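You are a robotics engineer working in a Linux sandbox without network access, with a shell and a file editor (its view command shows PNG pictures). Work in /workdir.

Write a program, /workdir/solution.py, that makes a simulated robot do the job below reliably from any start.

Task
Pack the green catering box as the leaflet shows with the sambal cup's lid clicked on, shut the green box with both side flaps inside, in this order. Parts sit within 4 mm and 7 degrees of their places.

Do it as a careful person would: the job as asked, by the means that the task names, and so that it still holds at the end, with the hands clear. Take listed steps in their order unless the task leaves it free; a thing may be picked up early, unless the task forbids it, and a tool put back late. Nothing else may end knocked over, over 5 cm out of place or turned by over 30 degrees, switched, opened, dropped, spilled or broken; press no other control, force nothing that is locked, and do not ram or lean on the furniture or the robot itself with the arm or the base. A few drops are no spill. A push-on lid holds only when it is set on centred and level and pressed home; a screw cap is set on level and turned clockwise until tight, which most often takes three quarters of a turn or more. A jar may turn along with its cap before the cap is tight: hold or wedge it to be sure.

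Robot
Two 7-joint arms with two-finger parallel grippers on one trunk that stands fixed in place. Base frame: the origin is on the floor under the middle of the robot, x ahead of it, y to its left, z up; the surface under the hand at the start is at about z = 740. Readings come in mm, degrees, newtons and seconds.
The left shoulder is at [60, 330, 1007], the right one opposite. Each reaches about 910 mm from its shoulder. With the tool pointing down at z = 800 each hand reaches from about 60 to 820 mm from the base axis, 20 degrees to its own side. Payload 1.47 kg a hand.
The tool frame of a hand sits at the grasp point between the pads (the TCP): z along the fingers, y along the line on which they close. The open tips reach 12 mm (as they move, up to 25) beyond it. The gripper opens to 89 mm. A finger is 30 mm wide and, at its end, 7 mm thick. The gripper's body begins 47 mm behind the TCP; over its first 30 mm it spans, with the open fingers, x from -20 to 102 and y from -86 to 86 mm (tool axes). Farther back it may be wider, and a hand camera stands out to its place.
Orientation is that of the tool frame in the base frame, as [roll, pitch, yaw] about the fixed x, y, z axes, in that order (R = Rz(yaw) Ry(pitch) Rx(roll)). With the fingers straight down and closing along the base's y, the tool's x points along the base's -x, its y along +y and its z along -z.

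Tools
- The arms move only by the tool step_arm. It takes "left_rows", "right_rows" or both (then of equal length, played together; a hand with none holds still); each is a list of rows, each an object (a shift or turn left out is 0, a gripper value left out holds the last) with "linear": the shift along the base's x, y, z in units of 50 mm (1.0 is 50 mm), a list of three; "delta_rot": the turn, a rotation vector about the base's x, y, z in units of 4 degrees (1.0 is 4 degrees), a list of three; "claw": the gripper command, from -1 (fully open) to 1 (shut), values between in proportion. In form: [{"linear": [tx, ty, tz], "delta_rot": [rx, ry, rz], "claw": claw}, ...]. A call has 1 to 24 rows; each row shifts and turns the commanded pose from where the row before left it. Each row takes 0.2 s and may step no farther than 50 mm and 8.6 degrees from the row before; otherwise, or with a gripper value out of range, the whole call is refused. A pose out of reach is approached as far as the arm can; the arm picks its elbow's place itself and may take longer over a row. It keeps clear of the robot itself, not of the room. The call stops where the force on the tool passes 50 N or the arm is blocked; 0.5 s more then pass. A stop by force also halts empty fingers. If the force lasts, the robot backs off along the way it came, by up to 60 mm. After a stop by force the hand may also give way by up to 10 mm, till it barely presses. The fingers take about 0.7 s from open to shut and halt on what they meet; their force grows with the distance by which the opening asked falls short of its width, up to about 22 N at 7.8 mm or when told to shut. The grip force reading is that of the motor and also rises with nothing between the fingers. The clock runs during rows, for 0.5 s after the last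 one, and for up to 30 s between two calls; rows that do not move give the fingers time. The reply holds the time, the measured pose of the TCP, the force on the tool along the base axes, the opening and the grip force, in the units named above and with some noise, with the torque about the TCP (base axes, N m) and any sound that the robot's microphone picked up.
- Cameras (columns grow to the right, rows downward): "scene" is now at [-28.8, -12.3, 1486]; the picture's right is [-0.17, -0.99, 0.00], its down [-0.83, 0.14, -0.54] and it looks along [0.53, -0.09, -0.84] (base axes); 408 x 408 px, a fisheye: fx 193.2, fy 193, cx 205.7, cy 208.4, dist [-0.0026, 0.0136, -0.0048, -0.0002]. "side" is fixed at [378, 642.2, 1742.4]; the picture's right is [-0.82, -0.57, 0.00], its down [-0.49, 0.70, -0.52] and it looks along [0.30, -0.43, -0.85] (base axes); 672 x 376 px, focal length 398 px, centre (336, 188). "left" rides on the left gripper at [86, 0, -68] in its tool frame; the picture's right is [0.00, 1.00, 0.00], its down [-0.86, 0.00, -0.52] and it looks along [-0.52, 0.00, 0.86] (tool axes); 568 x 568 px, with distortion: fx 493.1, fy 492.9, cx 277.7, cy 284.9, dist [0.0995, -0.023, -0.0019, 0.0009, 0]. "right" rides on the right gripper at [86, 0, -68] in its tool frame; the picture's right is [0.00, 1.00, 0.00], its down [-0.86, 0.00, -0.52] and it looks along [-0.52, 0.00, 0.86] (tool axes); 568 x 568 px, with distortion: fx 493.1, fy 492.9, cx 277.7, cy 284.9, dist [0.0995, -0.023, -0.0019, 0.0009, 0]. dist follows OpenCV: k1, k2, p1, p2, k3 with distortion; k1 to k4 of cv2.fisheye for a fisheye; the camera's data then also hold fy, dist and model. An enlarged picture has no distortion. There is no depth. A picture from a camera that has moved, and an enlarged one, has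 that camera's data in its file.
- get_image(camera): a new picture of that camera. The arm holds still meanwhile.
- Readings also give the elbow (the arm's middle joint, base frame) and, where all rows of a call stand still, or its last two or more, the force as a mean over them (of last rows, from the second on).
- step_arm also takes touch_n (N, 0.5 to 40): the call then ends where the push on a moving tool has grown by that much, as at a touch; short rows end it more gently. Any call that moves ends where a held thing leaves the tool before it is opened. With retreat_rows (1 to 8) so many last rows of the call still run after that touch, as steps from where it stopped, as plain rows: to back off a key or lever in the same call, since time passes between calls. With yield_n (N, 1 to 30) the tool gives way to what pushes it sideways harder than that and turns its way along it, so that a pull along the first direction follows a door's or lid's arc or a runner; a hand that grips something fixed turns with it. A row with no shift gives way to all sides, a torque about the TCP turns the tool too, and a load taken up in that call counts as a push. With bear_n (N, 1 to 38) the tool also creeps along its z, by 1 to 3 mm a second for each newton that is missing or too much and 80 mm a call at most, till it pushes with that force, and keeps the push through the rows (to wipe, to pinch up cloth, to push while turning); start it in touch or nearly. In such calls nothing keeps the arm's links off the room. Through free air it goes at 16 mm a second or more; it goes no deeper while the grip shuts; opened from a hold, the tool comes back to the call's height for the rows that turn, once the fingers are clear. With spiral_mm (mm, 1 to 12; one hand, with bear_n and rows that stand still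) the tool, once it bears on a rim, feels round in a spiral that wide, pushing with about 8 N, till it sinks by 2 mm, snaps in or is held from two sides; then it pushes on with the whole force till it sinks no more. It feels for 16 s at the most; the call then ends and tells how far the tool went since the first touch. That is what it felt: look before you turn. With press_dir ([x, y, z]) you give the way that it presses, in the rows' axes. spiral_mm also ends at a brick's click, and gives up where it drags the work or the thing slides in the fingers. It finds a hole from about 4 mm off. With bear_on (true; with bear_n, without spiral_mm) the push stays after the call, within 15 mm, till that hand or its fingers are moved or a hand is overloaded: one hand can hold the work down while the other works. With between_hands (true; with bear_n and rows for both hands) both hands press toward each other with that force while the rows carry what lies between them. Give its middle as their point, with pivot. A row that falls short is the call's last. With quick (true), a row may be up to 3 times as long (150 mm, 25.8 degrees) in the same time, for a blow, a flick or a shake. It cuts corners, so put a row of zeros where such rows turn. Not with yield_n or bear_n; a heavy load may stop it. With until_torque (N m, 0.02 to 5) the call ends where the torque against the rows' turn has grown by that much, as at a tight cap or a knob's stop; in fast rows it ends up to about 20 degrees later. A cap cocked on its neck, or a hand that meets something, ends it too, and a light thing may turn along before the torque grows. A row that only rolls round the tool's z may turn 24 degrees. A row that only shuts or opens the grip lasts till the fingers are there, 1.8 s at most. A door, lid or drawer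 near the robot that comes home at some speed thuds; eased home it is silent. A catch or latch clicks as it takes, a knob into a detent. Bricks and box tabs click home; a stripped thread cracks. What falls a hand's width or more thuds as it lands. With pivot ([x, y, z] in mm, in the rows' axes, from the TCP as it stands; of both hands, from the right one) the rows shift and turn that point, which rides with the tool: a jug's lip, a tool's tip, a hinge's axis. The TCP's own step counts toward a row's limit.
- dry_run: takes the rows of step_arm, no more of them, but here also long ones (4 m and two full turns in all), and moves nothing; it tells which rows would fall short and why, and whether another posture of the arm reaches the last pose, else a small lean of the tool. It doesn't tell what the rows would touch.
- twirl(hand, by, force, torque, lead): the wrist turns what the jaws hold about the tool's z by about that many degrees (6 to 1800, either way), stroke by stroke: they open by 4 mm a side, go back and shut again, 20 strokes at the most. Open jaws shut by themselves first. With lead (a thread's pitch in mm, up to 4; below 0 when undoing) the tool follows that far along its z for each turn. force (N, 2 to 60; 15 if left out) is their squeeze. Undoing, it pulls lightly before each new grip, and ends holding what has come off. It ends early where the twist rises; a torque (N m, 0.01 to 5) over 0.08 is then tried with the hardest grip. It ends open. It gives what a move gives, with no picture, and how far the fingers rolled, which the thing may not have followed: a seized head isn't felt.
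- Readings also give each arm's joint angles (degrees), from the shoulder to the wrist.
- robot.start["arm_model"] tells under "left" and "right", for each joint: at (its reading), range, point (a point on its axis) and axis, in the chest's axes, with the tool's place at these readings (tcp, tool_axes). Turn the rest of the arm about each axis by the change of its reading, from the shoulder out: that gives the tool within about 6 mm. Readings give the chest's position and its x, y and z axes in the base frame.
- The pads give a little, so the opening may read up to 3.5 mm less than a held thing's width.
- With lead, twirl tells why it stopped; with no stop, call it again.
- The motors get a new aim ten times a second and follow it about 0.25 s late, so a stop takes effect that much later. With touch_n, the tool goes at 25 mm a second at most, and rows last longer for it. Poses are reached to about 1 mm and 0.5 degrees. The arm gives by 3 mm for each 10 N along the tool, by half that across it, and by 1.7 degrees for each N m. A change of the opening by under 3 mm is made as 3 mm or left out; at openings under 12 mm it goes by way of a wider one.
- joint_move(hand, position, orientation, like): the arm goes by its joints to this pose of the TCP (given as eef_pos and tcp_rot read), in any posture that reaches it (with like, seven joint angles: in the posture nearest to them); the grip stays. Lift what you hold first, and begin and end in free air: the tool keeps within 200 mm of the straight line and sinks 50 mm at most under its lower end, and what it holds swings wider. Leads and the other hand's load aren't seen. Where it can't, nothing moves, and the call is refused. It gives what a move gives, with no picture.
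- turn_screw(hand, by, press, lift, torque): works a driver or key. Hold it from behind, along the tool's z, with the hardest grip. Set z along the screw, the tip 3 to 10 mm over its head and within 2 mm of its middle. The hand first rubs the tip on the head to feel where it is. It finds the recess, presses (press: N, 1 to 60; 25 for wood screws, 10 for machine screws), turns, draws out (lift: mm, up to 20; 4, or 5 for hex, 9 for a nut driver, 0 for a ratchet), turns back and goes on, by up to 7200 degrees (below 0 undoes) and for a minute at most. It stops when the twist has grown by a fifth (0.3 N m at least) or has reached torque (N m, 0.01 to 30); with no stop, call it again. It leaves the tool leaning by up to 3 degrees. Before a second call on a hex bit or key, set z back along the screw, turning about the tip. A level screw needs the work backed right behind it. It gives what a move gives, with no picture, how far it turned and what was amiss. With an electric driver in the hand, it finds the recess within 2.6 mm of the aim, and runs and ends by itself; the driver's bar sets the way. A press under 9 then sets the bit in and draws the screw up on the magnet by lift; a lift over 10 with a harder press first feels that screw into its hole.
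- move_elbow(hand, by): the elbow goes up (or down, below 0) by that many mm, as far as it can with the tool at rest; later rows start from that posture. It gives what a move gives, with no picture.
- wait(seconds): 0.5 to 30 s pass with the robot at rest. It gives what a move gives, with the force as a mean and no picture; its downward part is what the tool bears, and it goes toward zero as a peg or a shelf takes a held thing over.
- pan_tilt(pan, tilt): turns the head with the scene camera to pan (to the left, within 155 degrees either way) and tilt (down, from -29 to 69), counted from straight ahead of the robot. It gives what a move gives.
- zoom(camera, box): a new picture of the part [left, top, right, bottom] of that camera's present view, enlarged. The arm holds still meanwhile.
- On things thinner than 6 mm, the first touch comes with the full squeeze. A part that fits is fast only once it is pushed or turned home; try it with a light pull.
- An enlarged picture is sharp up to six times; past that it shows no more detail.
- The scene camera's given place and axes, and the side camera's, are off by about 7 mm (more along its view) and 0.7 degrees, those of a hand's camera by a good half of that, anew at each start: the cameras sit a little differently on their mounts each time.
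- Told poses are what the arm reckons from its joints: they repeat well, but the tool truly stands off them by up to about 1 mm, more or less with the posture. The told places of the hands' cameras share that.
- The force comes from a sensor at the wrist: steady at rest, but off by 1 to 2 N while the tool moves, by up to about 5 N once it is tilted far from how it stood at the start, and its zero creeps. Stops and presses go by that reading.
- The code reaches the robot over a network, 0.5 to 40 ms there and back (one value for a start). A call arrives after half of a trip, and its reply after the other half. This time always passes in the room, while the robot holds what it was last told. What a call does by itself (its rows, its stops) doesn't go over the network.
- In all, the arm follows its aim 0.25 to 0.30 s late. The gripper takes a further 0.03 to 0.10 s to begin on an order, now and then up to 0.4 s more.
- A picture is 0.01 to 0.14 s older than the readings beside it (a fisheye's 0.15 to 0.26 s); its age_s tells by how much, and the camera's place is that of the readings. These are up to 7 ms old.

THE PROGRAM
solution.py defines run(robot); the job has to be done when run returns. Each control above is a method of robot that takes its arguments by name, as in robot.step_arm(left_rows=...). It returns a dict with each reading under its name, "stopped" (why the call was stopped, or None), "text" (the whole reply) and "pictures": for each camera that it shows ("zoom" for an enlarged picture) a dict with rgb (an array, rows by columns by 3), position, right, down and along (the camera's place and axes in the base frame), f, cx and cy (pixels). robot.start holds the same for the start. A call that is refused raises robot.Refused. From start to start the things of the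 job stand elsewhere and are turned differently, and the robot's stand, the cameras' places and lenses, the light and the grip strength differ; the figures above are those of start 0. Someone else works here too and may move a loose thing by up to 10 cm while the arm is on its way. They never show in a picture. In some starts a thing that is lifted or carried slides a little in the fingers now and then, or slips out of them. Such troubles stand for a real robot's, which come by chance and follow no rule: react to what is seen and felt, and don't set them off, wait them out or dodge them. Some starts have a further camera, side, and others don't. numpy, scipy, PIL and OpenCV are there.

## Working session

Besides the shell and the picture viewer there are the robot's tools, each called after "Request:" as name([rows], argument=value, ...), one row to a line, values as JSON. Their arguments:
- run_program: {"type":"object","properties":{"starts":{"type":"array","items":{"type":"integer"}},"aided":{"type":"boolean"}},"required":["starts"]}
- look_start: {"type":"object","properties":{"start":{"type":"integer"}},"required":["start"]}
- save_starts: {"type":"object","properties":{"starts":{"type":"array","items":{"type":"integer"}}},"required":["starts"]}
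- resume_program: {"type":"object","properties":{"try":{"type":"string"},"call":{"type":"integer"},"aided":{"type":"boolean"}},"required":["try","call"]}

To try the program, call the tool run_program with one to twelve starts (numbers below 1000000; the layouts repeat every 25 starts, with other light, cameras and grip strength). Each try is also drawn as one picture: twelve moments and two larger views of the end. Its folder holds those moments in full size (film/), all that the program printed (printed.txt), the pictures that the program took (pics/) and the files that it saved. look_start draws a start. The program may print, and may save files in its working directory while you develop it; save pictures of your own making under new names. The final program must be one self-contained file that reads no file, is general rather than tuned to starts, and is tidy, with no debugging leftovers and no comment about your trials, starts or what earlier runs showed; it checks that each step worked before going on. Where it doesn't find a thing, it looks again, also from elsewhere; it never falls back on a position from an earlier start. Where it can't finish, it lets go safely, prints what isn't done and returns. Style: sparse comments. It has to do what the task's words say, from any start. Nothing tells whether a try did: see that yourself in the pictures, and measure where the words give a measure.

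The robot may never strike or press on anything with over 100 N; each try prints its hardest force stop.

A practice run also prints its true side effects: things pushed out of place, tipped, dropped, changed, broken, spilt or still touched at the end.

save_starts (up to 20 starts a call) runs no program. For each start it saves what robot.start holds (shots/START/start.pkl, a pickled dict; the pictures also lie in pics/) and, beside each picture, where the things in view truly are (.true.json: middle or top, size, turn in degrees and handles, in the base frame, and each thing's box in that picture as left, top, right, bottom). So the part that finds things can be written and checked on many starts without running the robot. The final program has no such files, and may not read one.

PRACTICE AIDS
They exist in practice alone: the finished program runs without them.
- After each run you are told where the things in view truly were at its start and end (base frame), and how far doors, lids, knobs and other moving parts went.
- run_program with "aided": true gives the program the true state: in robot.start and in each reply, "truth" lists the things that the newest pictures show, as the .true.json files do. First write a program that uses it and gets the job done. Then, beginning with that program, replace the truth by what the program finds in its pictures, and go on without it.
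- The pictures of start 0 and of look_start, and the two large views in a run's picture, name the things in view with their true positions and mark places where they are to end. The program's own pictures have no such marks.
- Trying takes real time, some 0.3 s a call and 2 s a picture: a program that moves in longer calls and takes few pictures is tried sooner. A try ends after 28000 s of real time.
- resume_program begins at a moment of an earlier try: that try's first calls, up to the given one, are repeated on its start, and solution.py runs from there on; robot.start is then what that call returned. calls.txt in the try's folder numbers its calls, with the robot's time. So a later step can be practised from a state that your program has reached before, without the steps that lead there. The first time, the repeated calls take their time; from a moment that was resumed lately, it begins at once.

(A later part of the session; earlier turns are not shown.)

Request:
run_program(starts=[163,131,122,111,152,156], aided=true)

```text
start 163: the program ran to its end; ended at 196 s after 176 calls; force stops 0; side effects: none; picture: runs/071_start163/film.png
truly, at the start (base frame, mm): green catering box middle [449.0, 11.0, 769.0], turned -10.0 degrees; divided liner middle [460.0, 241.0, 753.0], turned -102.0 degrees; paper rice parcel middle [690.0, 282.0, 764.0], turned -103.0 degrees; baby cucumber middle [608.0, -199.0, 756.0], turned 18.0 degrees; fried drumstick middle [666.0, 175.0, 760.0], turned -95.0 degrees; sambal cup middle [463.0, -155.0, 755.0], turned -16.0 degrees; fried tofu middle [638.0, -257.0, 758.0], turned -67.0 degrees; fried tempeh middle [667.0, -313.0, 760.0], turned -58.0 degrees; sambal cup lid middle [833.0, -93.0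, 745.0], turned 7.0 degrees; box lid middle [463.0, 96.0, 865.0], turned to -8.1 degrees (shut 97.0, open 0.0); lid side flap middle [342.0, 115.0, 856.0], turned to -0.0 degrees (shut 101.0, open 0.0); lid side flap middle [584.0, 74.0, 856.0], turned to -0.0 degrees (shut 101.0, open 0.0); shallow steel dish middle [676.0, 219.0, 746.0], turned -103.0 degrees; shallow steel dish middle [638.0, -257.0, 746.0], turned -62.0 degrees
truly, at the end (base frame, mm): green catering box middle [449.0, 11.0, 769.0], turned -10.0 degrees; divided liner middle [460.0, 241.0, 753.0], turned -102.0 degrees; paper rice parcel middle [690.0, 282.0, 764.0], turned -103.0 degrees; baby cucumber middle [608.0, -199.0, 756.0], turned 18.0 degrees; fried drumstick middle [666.0, 175.0, 760.0], turned -95.0 degrees; sambal cup middle [463.0, -155.0, 755.0], turned -16.0 degrees; fried tofu middle [638.0, -259.0, 758.0], turned -66.0 degrees; fried tempeh middle [667.0, -313.0, 760.0], turned -58.0 degrees; sambal cup lid middle [833.0, -93.0, 745.0], turned 7.0 degrees; shallow steel dish middle [638.0, -257.0, 746.0], turned -62.0 degrees; sweet soy bottle middle [921.0, -400.0, 829.0], turned -90.0 degrees; lid side flap middle [584.0, 74.0, 856.0], turned to -0.0 degrees (shut 101.0, open 0.0); box lid middle [463.0, 96.0, 865.0], turned to -8.1 degrees (shut 97.0, open 0.0); lid side flap middle [342.0, 115.0, 856.0], turned to -0.0 degrees (shut 101.0, open 0.0)
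truly, parts that move: box lid turns from 97 (shut) to 0 (open) degrees: -8.1 at the start, -8.1 to -8.1 on the way, -8.1 at the end; lid side flap turns from 101 (shut) to 0 (open) degrees: -0 at the start, -0 to -0 on the way, -0 at the end; lid side flap turns from 101 (shut) to 0 (open) degrees: -0 at the start, -0 to -0 on the way, -0 at the end
t=196 cpu=21

start 131: the program ran to its end; ended at 161 s after 142 calls; force stops 0; side effects: none; picture: runs/071_start131/film.png
truly, at the start (base frame, mm): green catering box middle [519.0, -57.0, 769.0], turned 148.0 degrees; divided liner middle [445.0, 223.0, 753.0], turned 88.0 degrees; paper rice parcel middle [723.0, 285.0, 764.0], turned -113.0 degrees; baby cucumber middle [673.0, -334.0, 756.0], turned -16.0 degrees; fried drumstick middle [681.0, 184.0, 760.0], turned -105.0 degrees; sambal cup middle [523.0, -250.0, 755.0], turned -126.0 degrees; fried tofu middle [666.0, -398.0, 758.0], turned -101.0 degrees; fried tempeh middle [660.0, -461.0, 760.0], turned -92.0 degrees; sambal cup lid middle [710.0, -141.0, 745.0], turned 2.0 degrees; lid side flap middle [578.0, -194.0, 856.0], turned to -0.0 degrees (shut 101.0, open 0.0); box lid middle [473.0, -130.0, 865.0], turned to -8.1 degrees (shut 97.0, open 0.0); lid side flap middle [370.0, -63.0, 856.0], turned to -0.0 degrees (shut 101.0, open 0.0); shallow steel dish middle [666.0, -398.0, 746.0], turned -96.0 degrees; shallow steel dish middle [698.0, 225.0, 746.0], turned -113.0 degrees
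truly, at the end (base frame, mm): green catering box middle [519.0, -57.0, 769.0], turned 148.0 degrees; divided liner middle [445.0, 223.0, 753.0], turned 88.0 degrees; paper rice parcel middle [723.0, 285.0, 764.0], turned -113.0 degrees; baby cucumber middle [673.0, -334.0, 756.0], turned -16.0 degrees; fried drumstick middle [681.0, 184.0, 760.0], turned -105.0 degrees; sambal cup middle [523.0, -250.0, 755.0], turned -126.0 degrees; fried tofu middle [665.0, -392.0, 758.0], turned -99.0 degrees; fried tempeh middle [660.0, -461.0, 760.0], turned -92.0 degrees; sambal cup lid middle [710.0, -141.0, 745.0], turned 2.0 degrees; shallow steel dish middle [666.0, -398.0, 746.0], turned -96.0 degrees; lid side flap middle [578.0, -194.0, 856.0], turned to -0.0 degrees (shut 101.0, open 0.0); sweet soy bottle middle [921.0, -500.0, 829.0], turned -90.0 degrees; box lid middle [473.0, -130.0, 865.0], turned to -8.1 degrees (shut 97.0, open 0.0); lid side flap middle [370.0, -63.0, 856.0], turned to -0.0 degrees (shut 101.0, open 0.0)
truly, parts that move: lid side flap turns from 101 (shut) to 0 (open) degrees: -0 at the start, -0 to -0 on the way, -0 at the end; box lid turns from 97 (shut) to 0 (open) degrees: -8.1 at the start, -8.1 to -8.1 on the way, -8.1 at the end; lid side flap turns from 101 (shut) to 0 (open) degrees: -0 at the start, -0 to -0 on the way, -0 at the end; lid side flap turns from 101 (shut) to 0 (open) degrees: -0 at the start, -0 to -0 on the way, -0 at the end
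t=161 cpu=19

start 122: the program ran to its end; ended at 149 s after 126 calls; force stops 0; side effects: none; picture: runs/071_start122/film.png
truly, at the start (base frame, mm): green catering box middle [551.0, -87.0, 769.0], turned 23.0 degrees; divided liner middle [512.0, 119.0, 753.0], turned -20.0 degrees; paper rice parcel middle [722.0, 272.0, 764.0], turned -85.0 degrees; baby cucumber middle [742.0, -296.0, 756.0], turned 14.0 degrees; fried drumstick middle [732.0, 163.0, 760.0], turned -77.0 degrees; sambal cup middle [434.0, -311.0, 755.0], turned -46.0 degrees; fried tofu middle [769.0, -355.0, 758.0], turned -71.0 degrees; fried tempeh middle [795.0, -412.0, 760.0], turned -62.0 degrees; sambal cup lid middle [599.0, -251.0, 745.0], turned -68.0 degrees; box lid middle [518.0, -7.0, 865.0], turned to -8.1 degrees (shut 97.0, open 0.0); lid side flap middle [405.0, -57.0, 856.0], turned to -0.0 degrees (shut 101.0, open 0.0); lid side flap middle [632.0, 38.0, 856.0], turned to -0.0 degrees (shut 101.0, open 0.0); shallow steel dish middle [728.0, 207.0, 746.0], turned -85.0 degrees
truly, at the end (base frame, mm): green catering box middle [551.0, -87.0, 769.0], turned 23.0 degrees; divided liner middle [512.0, 119.0, 753.0], turned -20.0 degrees; paper rice parcel middle [722.0, 272.0, 764.0], turned -85.0 degrees; baby cucumber middle [742.0, -296.0, 756.0], turned 14.0 degrees; fried drumstick middle [732.0, 163.0, 760.0], turned -77.0 degrees; sambal cup middle [434.0, -311.0, 755.0], turned -46.0 degrees; fried tofu middle [769.0, -355.0, 758.0], turned -69.0 degrees; fried tempeh middle [795.0, -412.0, 760.0], turned -62.0 degrees; sambal cup lid middle [599.0, -251.0, 745.0], turned -68.0 degrees; shallow steel dish middle [769.0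, -355.0, 746.0], turned -66.0 degrees; sweet soy bottle middle [921.0, -500.0, 829.0], turned -90.0 degrees; lid side flap middle [632.0, 38.0, 856.0], turned to -0.0 degrees (shut 101.0, open 0.0); box lid middle [518.0, -7.0, 865.0], turned to -8.1 degrees (shut 97.0, open 0.0)
truly, parts that move: box lid turns from 97 (shut) to 0 (open) degrees: -8.1 at the start, -8.1 to -8.1 on the way, -8.1 at the end; lid side flap turns from 101 (shut) to 0 (open) degrees: -0 at the start, -0 to -0 on the way, -0 at the end; lid side flap turns from 101 (shut) to 0 (open) degrees: -0 at the start, -0 to -0 on the way, -0 at the end; lid side flap turns from 101 (shut) to 0 (open) degrees: -0 at the start, -0 to -0 on the way, -0 at the end
t=149 cpu=21

start 111: the program ran to its end; ended at 166 s after 137 calls; force stops 0; side effects: none; picture: runs/071_start111/film.png
truly, at the start (base frame, mm): green catering box middle [560.0, 6.0, 769.0], turned -16.0 degrees; divided liner middle [484.0, 232.0, 753.0], turned -105.0 degrees; paper rice parcel middle [735.0, 320.0, 764.0], turned -81.0 degrees; baby cucumber middle [769.0, -221.0, 756.0], turned -5.0 degrees; fried drumstick middle [752.0, 212.0, 760.0], turned -73.0 degrees; sambal cup middle [452.0, -209.0, 755.0], turned 15.0 degrees; fried tofu middle [775.0, -285.0, 758.0], turned -90.0 degrees; fried tempeh middle [780.0, -348.0, 760.0], turned -81.0 degrees; sambal cup lid middle [774.0, -18.0, 745.0], turned -177.0 degrees; lid side flap middle [465.0, 122.0, 856.0], turned to -0.0 degrees (shut 101.0, open 0.0); box lid middle [584.0, 89.0, 865.0], turned to -8.1 degrees (shut 97.0, open 0.0); lid side flap middle [701.0, 53.0, 856.0], turned to -0.0 degrees (shut 101.0, open 0.0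)
truly, at the end (base frame, mm): green catering box middle [560.0, 6.0, 769.0], turned -16.0 degrees; divided liner middle [484.0, 232.0, 753.0], turned -105.0 degrees; paper rice parcel middle [735.0, 320.0, 764.0], turned -81.0 degrees; baby cucumber middle [769.0, -221.0, 756.0], turned -5.0 degrees; fried drumstick middle [752.0, 212.0, 760.0], turned -73.0 degrees; sambal cup middle [452.0, -209.0, 755.0], turned 15.0 degrees; fried tofu middle [771.0, -288.0, 758.0], turned -87.0 degrees; fried tempeh middle [780.0, -348.0, 760.0], turned -81.0 degrees; sambal cup lid middle [774.0, -18.0, 745.0], turned -177.0 degrees; shallow steel dish middle [775.0, -285.0, 746.0], turned -85.0 degrees; sweet soy bottle middle [971.0, -400.0, 829.0], turned -90.0 degrees; lid side flap middle [701.0, 53.0, 856.0], turned to -0.0 degrees (shut 101.0, open 0.0); lid side flap middle [465.0, 122.0, 856.0], turned to -0.0 degrees (shut 101.0, open 0.0); box lid middle [584.0, 89.0, 865.0], turned to -8.1 degrees (shut 97.0, open 0.0)
truly, parts that move: lid side flap turns from 101 (shut) to 0 (open) degrees: -0 at the start, -0 to -0 on the way, -0 at the end; box lid turns from 97 (shut) to 0 (open) degrees: -8.1 at the start, -8.1 to -8.1 on the way, -8.1 at the end; lid side flap turns from 101 (shut) to 0 (open) degrees: -0 at the start, -0 to -0 on the way, -0 at the end; lid side flap turns from 101 (shut) to 0 (open) degrees: -0 at the start, -0 to -0 on the way, -0 at the end
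t=166 cpu=22

start 152: the program ran to its end; ended at 151 s after 124 calls; force stops 0; side effects: none; picture: runs/071_start152/film.png
truly, at the start (base frame, mm): green catering box middle [413.0, 93.0, 769.0], turned 41.0 degrees; divided liner middle [543.0, 384.0, 753.0], turned -62.0 degrees; paper rice parcel middle [736.0, 353.0, 764.0], turned -91.0 degrees; baby cucumber middle [648.0, -220.0, 756.0], turned -17.0 degrees; fried drumstick middle [735.0, 243.0, 760.0], turned -83.0 degrees; sambal cup middle [537.0, -82.0, 755.0], turned 150.0 degrees; fried tofu middle [640.0, -285.0, 758.0], turned -102.0 degrees; fried tempeh middle [633.0, -347.0, 760.0], turned -93.0 degrees; sambal cup lid middle [636.0, 93.0, 745.0], turned -65.0 degrees; lid side flap middle [451.0, 237.0, 856.0], turned to -0.0 degrees (shut 101.0, open 0.0); box lid middle [357.0, 159.0, 865.0], turned to -8.1 degrees (shut 97.0, open 0.0); lid side flap middle [265.0, 77.0, 856.0], turned to -0.0 degrees (shut 101.0, open 0.0); shallow steel dish middle [640.0, -285.0, 746.0], turned -97.0 degrees
truly, at the end (base frame, mm): green catering box middle [413.0, 93.0, 769.0], turned 41.0 degrees; divided liner middle [543.0, 384.0, 753.0], turned -62.0 degrees; paper rice parcel middle [736.0, 353.0, 764.0], turned -91.0 degrees; baby cucumber middle [648.0, -220.0, 756.0], turned -17.0 degrees; fried drumstick middle [735.0, 243.0, 760.0], turned -83.0 degrees; sambal cup middle [537.0, -82.0, 755.0], turned 150.0 degrees; fried tofu middle [640.0, -283.0, 758.0], turned -100.0 degrees; fried tempeh middle [633.0, -347.0, 760.0], turned -93.0 degrees; sambal cup lid middle [636.0, 93.0, 745.0], turned -65.0 degrees; shallow steel dish middle [640.0, -285.0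, 746.0], turned -97.0 degrees; sweet soy bottle middle [921.0, -400.0, 829.0], turned -90.0 degrees; lid side flap middle [451.0, 237.0, 856.0], turned to -0.0 degrees (shut 101.0, open 0.0); box lid middle [357.0, 159.0, 865.0], turned to -8.1 degrees (shut 97.0, open 0.0); lid side flap middle [265.0, 77.0, 856.0], turned to -0.0 degrees (shut 101.0, open 0.0)
truly, parts that move: lid side flap turns from 101 (shut) to 0 (open) degrees: -0 at the start, -0 to -0 on the way, -0 at the end; box lid turns from 97 (shut) to 0 (open) degrees: -8.1 at the start, -8.1 to -8.1 on the way, -8.1 at the end; lid side flap turns from 101 (shut) to 0 (open) degrees: -0 at the start, -0 to -0 on the way, -0 at the end; lid side flap turns from 101 (shut) to 0 (open) degrees: -0 at the start, -0 to -0 on the way, -0 at the end
t=151 cpu=21

start 156: the program ran to its end; ended at 72 s after 40 calls; force stops 0; side effects: none; picture: runs/071_start156/film.png
truly, at the start (base frame, mm): green catering box middle [519.0, -57.0, 769.0], turned 148.0 degrees; divided liner middle [445.0, 223.0, 753.0], turned 88.0 degrees; paper rice parcel middle [723.0, 285.0, 764.0], turned -113.0 degrees; baby cucumber middle [673.0, -334.0, 756.0], turned -16.0 degrees; fried drumstick middle [681.0, 184.0, 760.0], turned -105.0 degrees; sambal cup middle [523.0, -250.0, 755.0], turned -126.0 degrees; fried tofu middle [666.0, -398.0, 758.0], turned -101.0 degrees; fried tempeh middle [660.0, -461.0, 760.0], turned -92.0 degrees; sambal cup lid middle [710.0, -141.0, 745.0], turned 2.0 degrees; lid side flap middle [370.0, -63.0, 856.0], turned to -0.0 degrees (shut 101.0, open 0.0); box lid middle [473.0, -130.0, 865.0], turned to -8.1 degrees (shut 97.0, open 0.0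); lid side flap middle [578.0, -194.0, 856.0], turned to -0.0 degrees (shut 101.0, open 0.0); shallow steel dish middle [698.0, 225.0, 746.0], turned -113.0 degrees
truly, at the end (base frame, mm): green catering box middle [519.0, -57.0, 769.0], turned 148.0 degrees; divided liner middle [445.0, 223.0, 753.0], turned 88.0 degrees; paper rice parcel middle [723.0, 285.0, 764.0], turned -113.0 degrees; baby cucumber middle [673.0, -334.0, 756.0], turned -16.0 degrees; fried drumstick middle [681.0, 184.0, 760.0], turned -105.0 degrees; sambal cup middle [523.0, -250.0, 755.0], turned -126.0 degrees; fried tofu middle [683.0, -424.0, 758.0], turned -103.0 degrees; fried tempeh middle [660.0, -461.0, 760.0], turned -92.0 degrees; sambal cup lid middle [710.0, -141.0, 745.0], turned 2.0 degrees; shallow steel dish middle [666.0, -398.0, 746.0], turned -96.0 degrees; lid side flap middle [578.0, -194.0, 856.0], turned to -0.0 degrees (shut 101.0, open 0.0); sweet soy bottle middle [921.0, -500.0, 829.0], turned -90.0 degrees; box lid middle [473.0, -130.0, 865.0], turned to -8.1 degrees (shut 97.0, open 0.0)
truly, parts that move: lid side flap turns from 101 (shut) to 0 (open) degrees: -0 at the start, -0 to -0 on the way, -0 at the end; box lid turns from 97 (shut) to 0 (open) degrees: -8.1 at the start, -8.1 to -8.1 on the way, -8.1 at the end; lid side flap turns from 101 (shut) to 0 (open) degrees: -0 at the start, -0 to -0 on the way, -0 at the end; lid side flap turns from 101 (shut) to 0 (open) degrees: -0 at the start, -0 to -0 on the way, -0 at the end
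Trying again: the tofu is not where it was
t=72 cpu=26
```

```bash
cd /workdir && cp solution_070.py solution.py && grep -h "CYCLES\|after\|TRY\|END" runs/071_start*/log.txt | head -150
```

```text
[29 72] CYCLES 4 26.1/0.1(1.0)>23.8/1.9(0.8) 25.7/0.0(1.0)>23.0/1.7(1.4) 26.1/0.2(1.0)>23.8/0.7(1.3) 25.7/0.2(1.0)>24.2/0.5(1.3)!
[29 75]   after =0.1
[35 88] TRY 0 0 26.1/0.1(1.0)>23.8/1.2(1.4)=0.7 rose 0.0 tilt 0 23.0 0.0
[42 103] TRY 0 0 26.1/0.2(1.0)>23.8/0.7(1.3)=1.0 rose 20.0 tilt 0 23.8 0.4
[49 117] TRY 9 0 25.7/0.1(1.0)>22.6/0.5(0.8)=0.6 rose 20.0 tilt 0 22.6 0.8
[56 131] TRY 0 4 25.7/0.0(0.9)>23.0/0.7(1.3)=0.9 rose 0.0 tilt 0 22.6 0.0
[63 146] TRY -9 0 25.7/0.0(1.0)>23.0/1.0(0.8)=1.0 rose 0.0 tilt 0 22.6 0.1
[70 161] TRY 0 0 25.7/0.0(1.2)>23.0/0.8(1.4)=0.7 rose 0.0 tilt 0 22.6 0.0
[72 166] END KeyError()
[28 56] CYCLES 1 26.0/0.3(1.1)>23.9/0.0(1.3)!
[28 59]   after =1.1
[34 71] TRY 0 0 26.5/0.0(1.0)>26.5/0.0(0.8)=0.1 rose 0.0 tilt 0 26.5 0.0
[41 86] TRY 0 0 26.5/0.1(1.0)>26.5/0.1(0.8)=0.1 rose 0.0 tilt 0 26.5 0.0
[48 100] TRY 9 0 26.5/0.1(1.0)>26.5/0.2(0.7)=0.1 rose 0.0 tilt 0 26.5 0.1
[55 115] TRY 0 4 26.5/0.1(1.0)>26.5/0.0(0.8)=0.1 rose 0.0 tilt 0 26.5 0.0
[62 129] TRY -9 0 26.5/0.0(0.9)>26.5/0.1(0.7)=0.1 rose 0.0 tilt 0 26.5 0.1
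[69 144] TRY 0 0 26.5/0.1(1.0)>26.5/0.0(0.8)=0.0 rose 0.0 tilt 0 26.0 0.1
[71 149] END KeyError()
[30 74] CYCLES 6 25.6/0.1(1.0)>23.0/1.6(0.7) 26.3/0.0(0.9)>23.8/1.7(0.7) 25.6/0.0(0.9)>23.0/1.7(0.7) 26.3/0.1(0.9)>23.8/1.2(0.7) 25.6/0.0(0.9)>23.0/1.2(1.3) 25.6/0.8(0.9)>24.8/0.1(1.8)!
[30 77]   after =0.0
[36 89] TRY 0 0 25.9/0.2(0.9)>23.0/0.5(1.3)=0.8 rose 21.0 tilt 0 23.0 1.1
[43 102] TRY 0 0 25.9/0.0(1.0)>23.8/0.6(0.7)=0.9 rose 19.0 tilt 0 23.8 1.4
[50 116] TRY 9 0 25.6/0.0(0.9)>22.7/1.2(1.3)=0.9 rose 20.0 tilt 1 22.7 0.5
[57 130] TRY 0 4 25.6/0.0(0.9)>23.0/0.8(1.3)=1.0 rose 20.0 tilt 0 23.0 1.0
[64 143] TRY -9 0 25.9/0.1(1.0)>23.8/0.8(0.7)=0.7 rose 20.0 tilt 0 23.8 0.9
[71 157] TRY 0 0 25.6/0.0(0.9)>22.7/1.0(1.3)=0.6 rose 20.0 tilt 0 22.7 1.3
[73 161] END KeyError()
[30 59] CYCLES 1 26.1/0.6(1.1)>24.0/0.0(1.4)!
[30 62]   after =0.8
[36 74] TRY 0 0 25.5/0.1(1.0)>23.1/1.0(1.3)=0.9 rose 19.0 tilt 0 23.1 0.6
[43 88] TRY 0 0 26.1/0.0(1.0)>23.1/0.9(1.3)=0.6 rose 21.0 tilt 0 23.7 1.4
[50 103] TRY 9 0 25.2/0.0(1.0)>22.8/0.8(1.3)=1.4 rose 20.0 tilt 0 22.8 0.6
[57 117] TRY 0 4 26.1/0.1(1.0)>26.1/0.0(0.7)=0.0 rose 0.0 tilt 0 22.8 0.2
[64 132] TRY -9 0 26.1/0.1(0.9)>26.1/0.1(0.7)=0.1 rose 0.0 tilt 0 22.8 0.0
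[71 147] TRY 0 0 26.1/0.1(0.9)>23.7/0.9(1.3)=0.9 rose 21.0 tilt 1 23.1 1.4
[73 151] END KeyError()
[29 108] CYCLES 15 25.9/0.0(1.0)>23.6/1.8(1.3) 25.6/0.0(0.9)>23.2/1.7(1.3) 25.9/0.1(0.9)>23.6/1.4(1.2) 25.6/0.1(0.9)>23.2/1.7(0.7) 26.5/0.1(0.9)>26.5/0.1(0.7) 26.5/0.0(1.1)>26.5/0.1(0.7) 26.5/0.1(0.9)>26.5/0.0(0.7) 26.5/0.2(0.9)>26.5/0.1(0.7) 26.5/0.1(1.0)>26.5/0.1(0.7) 26.5/0.0(0.9)>26.5/0.1(0.8) 26.5/0.2(0.9)>26.5/0.0(0.7) 26.5/0.1(0.9)>26.5/0.0(0.7) 26.5/0.1(1.0)>26.5/0.1(0.7) 26.5/0.1(0.9)>26.5/0.0(0.8) 26.5/0.1(0.9)22.0/3.8(0.9)forced
[29 111]   after =3.7
[35 123] TRY 0 0 25.6/0.1(0.9)>23.2/1.9(1.3)=1.8 rose 20.0 tilt 0 23.2 1.6
[42 137] TRY 0 0 25.9/0.1(0.9)>23.6/0.9(1.2)=1.4 rose 21.0 tilt 0 23.6 1.2
[49 151] TRY 9 0 25.6/0.0(0.9)>23.2/2.2(1.3)=1.7 rose 20.0 tilt 0 23.2 1.8
[56 164] TRY 0 4 25.9/0.1(0.9)>23.9/1.9(1.3)=1.8 rose 20.0 tilt 1 23.6 1.5
[63 178] TRY -9 0 25.6/0.1(0.9)>23.2/1.7(1.3)=1.3 rose 20.0 tilt 0 23.2 2.1
[70 192] TRY 0 0 25.6/0.5(0.9)>23.2/2.1(1.0)=1.6 rose 21.0 tilt 0 23.2 1.8
[72 196] END KeyError()
```

```bash
cd /workdir && cat dev/x12.py; wc -l src/*.py
```

```text
# ---- dev only: what holds the tofu after a grip event
WALL[0]=520
def claw(w): return float(np.clip(1-2*w/OPEN,-1,1))
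def go(job,arm,w):
    t=job.rig.state['time']; r=_call(job.rig,'step_arm',**{f'{arm.name}_rows':[{'claw':claw(w)}]})
    return f"{arm.width:.1f}/{arm.read('finger_force'):.1f}({r['time']-t:.1f})"+('!' if r['stopped'] else '')
def mean(job,arm):
    f=[]
    for _ in range(3): _call(job.rig,'wait',seconds=0.5); f.append(float(arm.read('finger_force')))
    return f"={np.mean(f):.1f}"
def cycle(job,arm):
    a=go(job,arm,25.8); _call(job.rig,'wait',seconds=0.5)
    return a+'>'+go(job,arm,arm.width-2)
def close_on(job,arm,name,grip):
    out=[]; home=arm.pose
    for i in range(14):
        out.append(cycle(job,arm)); 
        if '!' in out[-1]: break
        go(job,arm,44)
    else: out.append(go(job,arm,25.8)+go(job,arm,20.3)+'forced')
    log('CYCLES',len(out),*out); log('  after',mean(job,arm))
    go(job,arm,44)
    for x,z in ((0,0),(0,0),(9,0),(0,4),(-9,0),(0,0)):
        job.rig.call('wait',seconds=0.5); job.rig.call('get_image',camera=arm.name); c0=np.array(TR['tofu']['centre'],float)
        at=shift(*(c0-C0[0])*(1,1,0))@home@shift(x,0,z); job.step(arm,at); c=cycle(job,arm)+mean(job,arm)
        up=raised(at,20); job.rig.play({arm:arm.path([arm.pose,up],20)}); job.rig.play({arm:arm.path([arm.pose,up@shift(0,12,0),up],28)})
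        job.rig.call('get_image',camera=arm.name); c1=np.array(TR['tofu']['centre'],float)
        log('TRY',x,z,c,'rose',c1[2]-c0[2],'tilt',TR['tofu']['tilt'],arm.width,arm.read('finger_force'))
        if c1[2]-c0[2]<10: go(job,arm,44)
        job.rig.play({arm:arm.path([arm.pose,raised(at,0.7)],10)},touch_n=3); go(job,arm,44)
    job.step(arm,raised(home,90))
    raise KeyError
C0=[0]
def _run(robot):
    job=Job(robot); job.insist(job.survey)
    def first(job,arm,name,grip):
        C0[0]=np.array(TR['tofu']['centre'],float); close_on(job,arm,name,grip)
    Job.close_on=first
    try: job.insist(lambda: job.set_aside('tofu'))
    except (KeyError,Trouble) as e: log('END',repr(e))
    TR.clear()
   181 src/a_geom.py
   165 src/b_arm.py
   202 src/c_things.py
   252 src/d_sight.py
   242 src/e_eyes.py
   370 src/f_plan.py
   795 src/g_job.py
  2207 total
```

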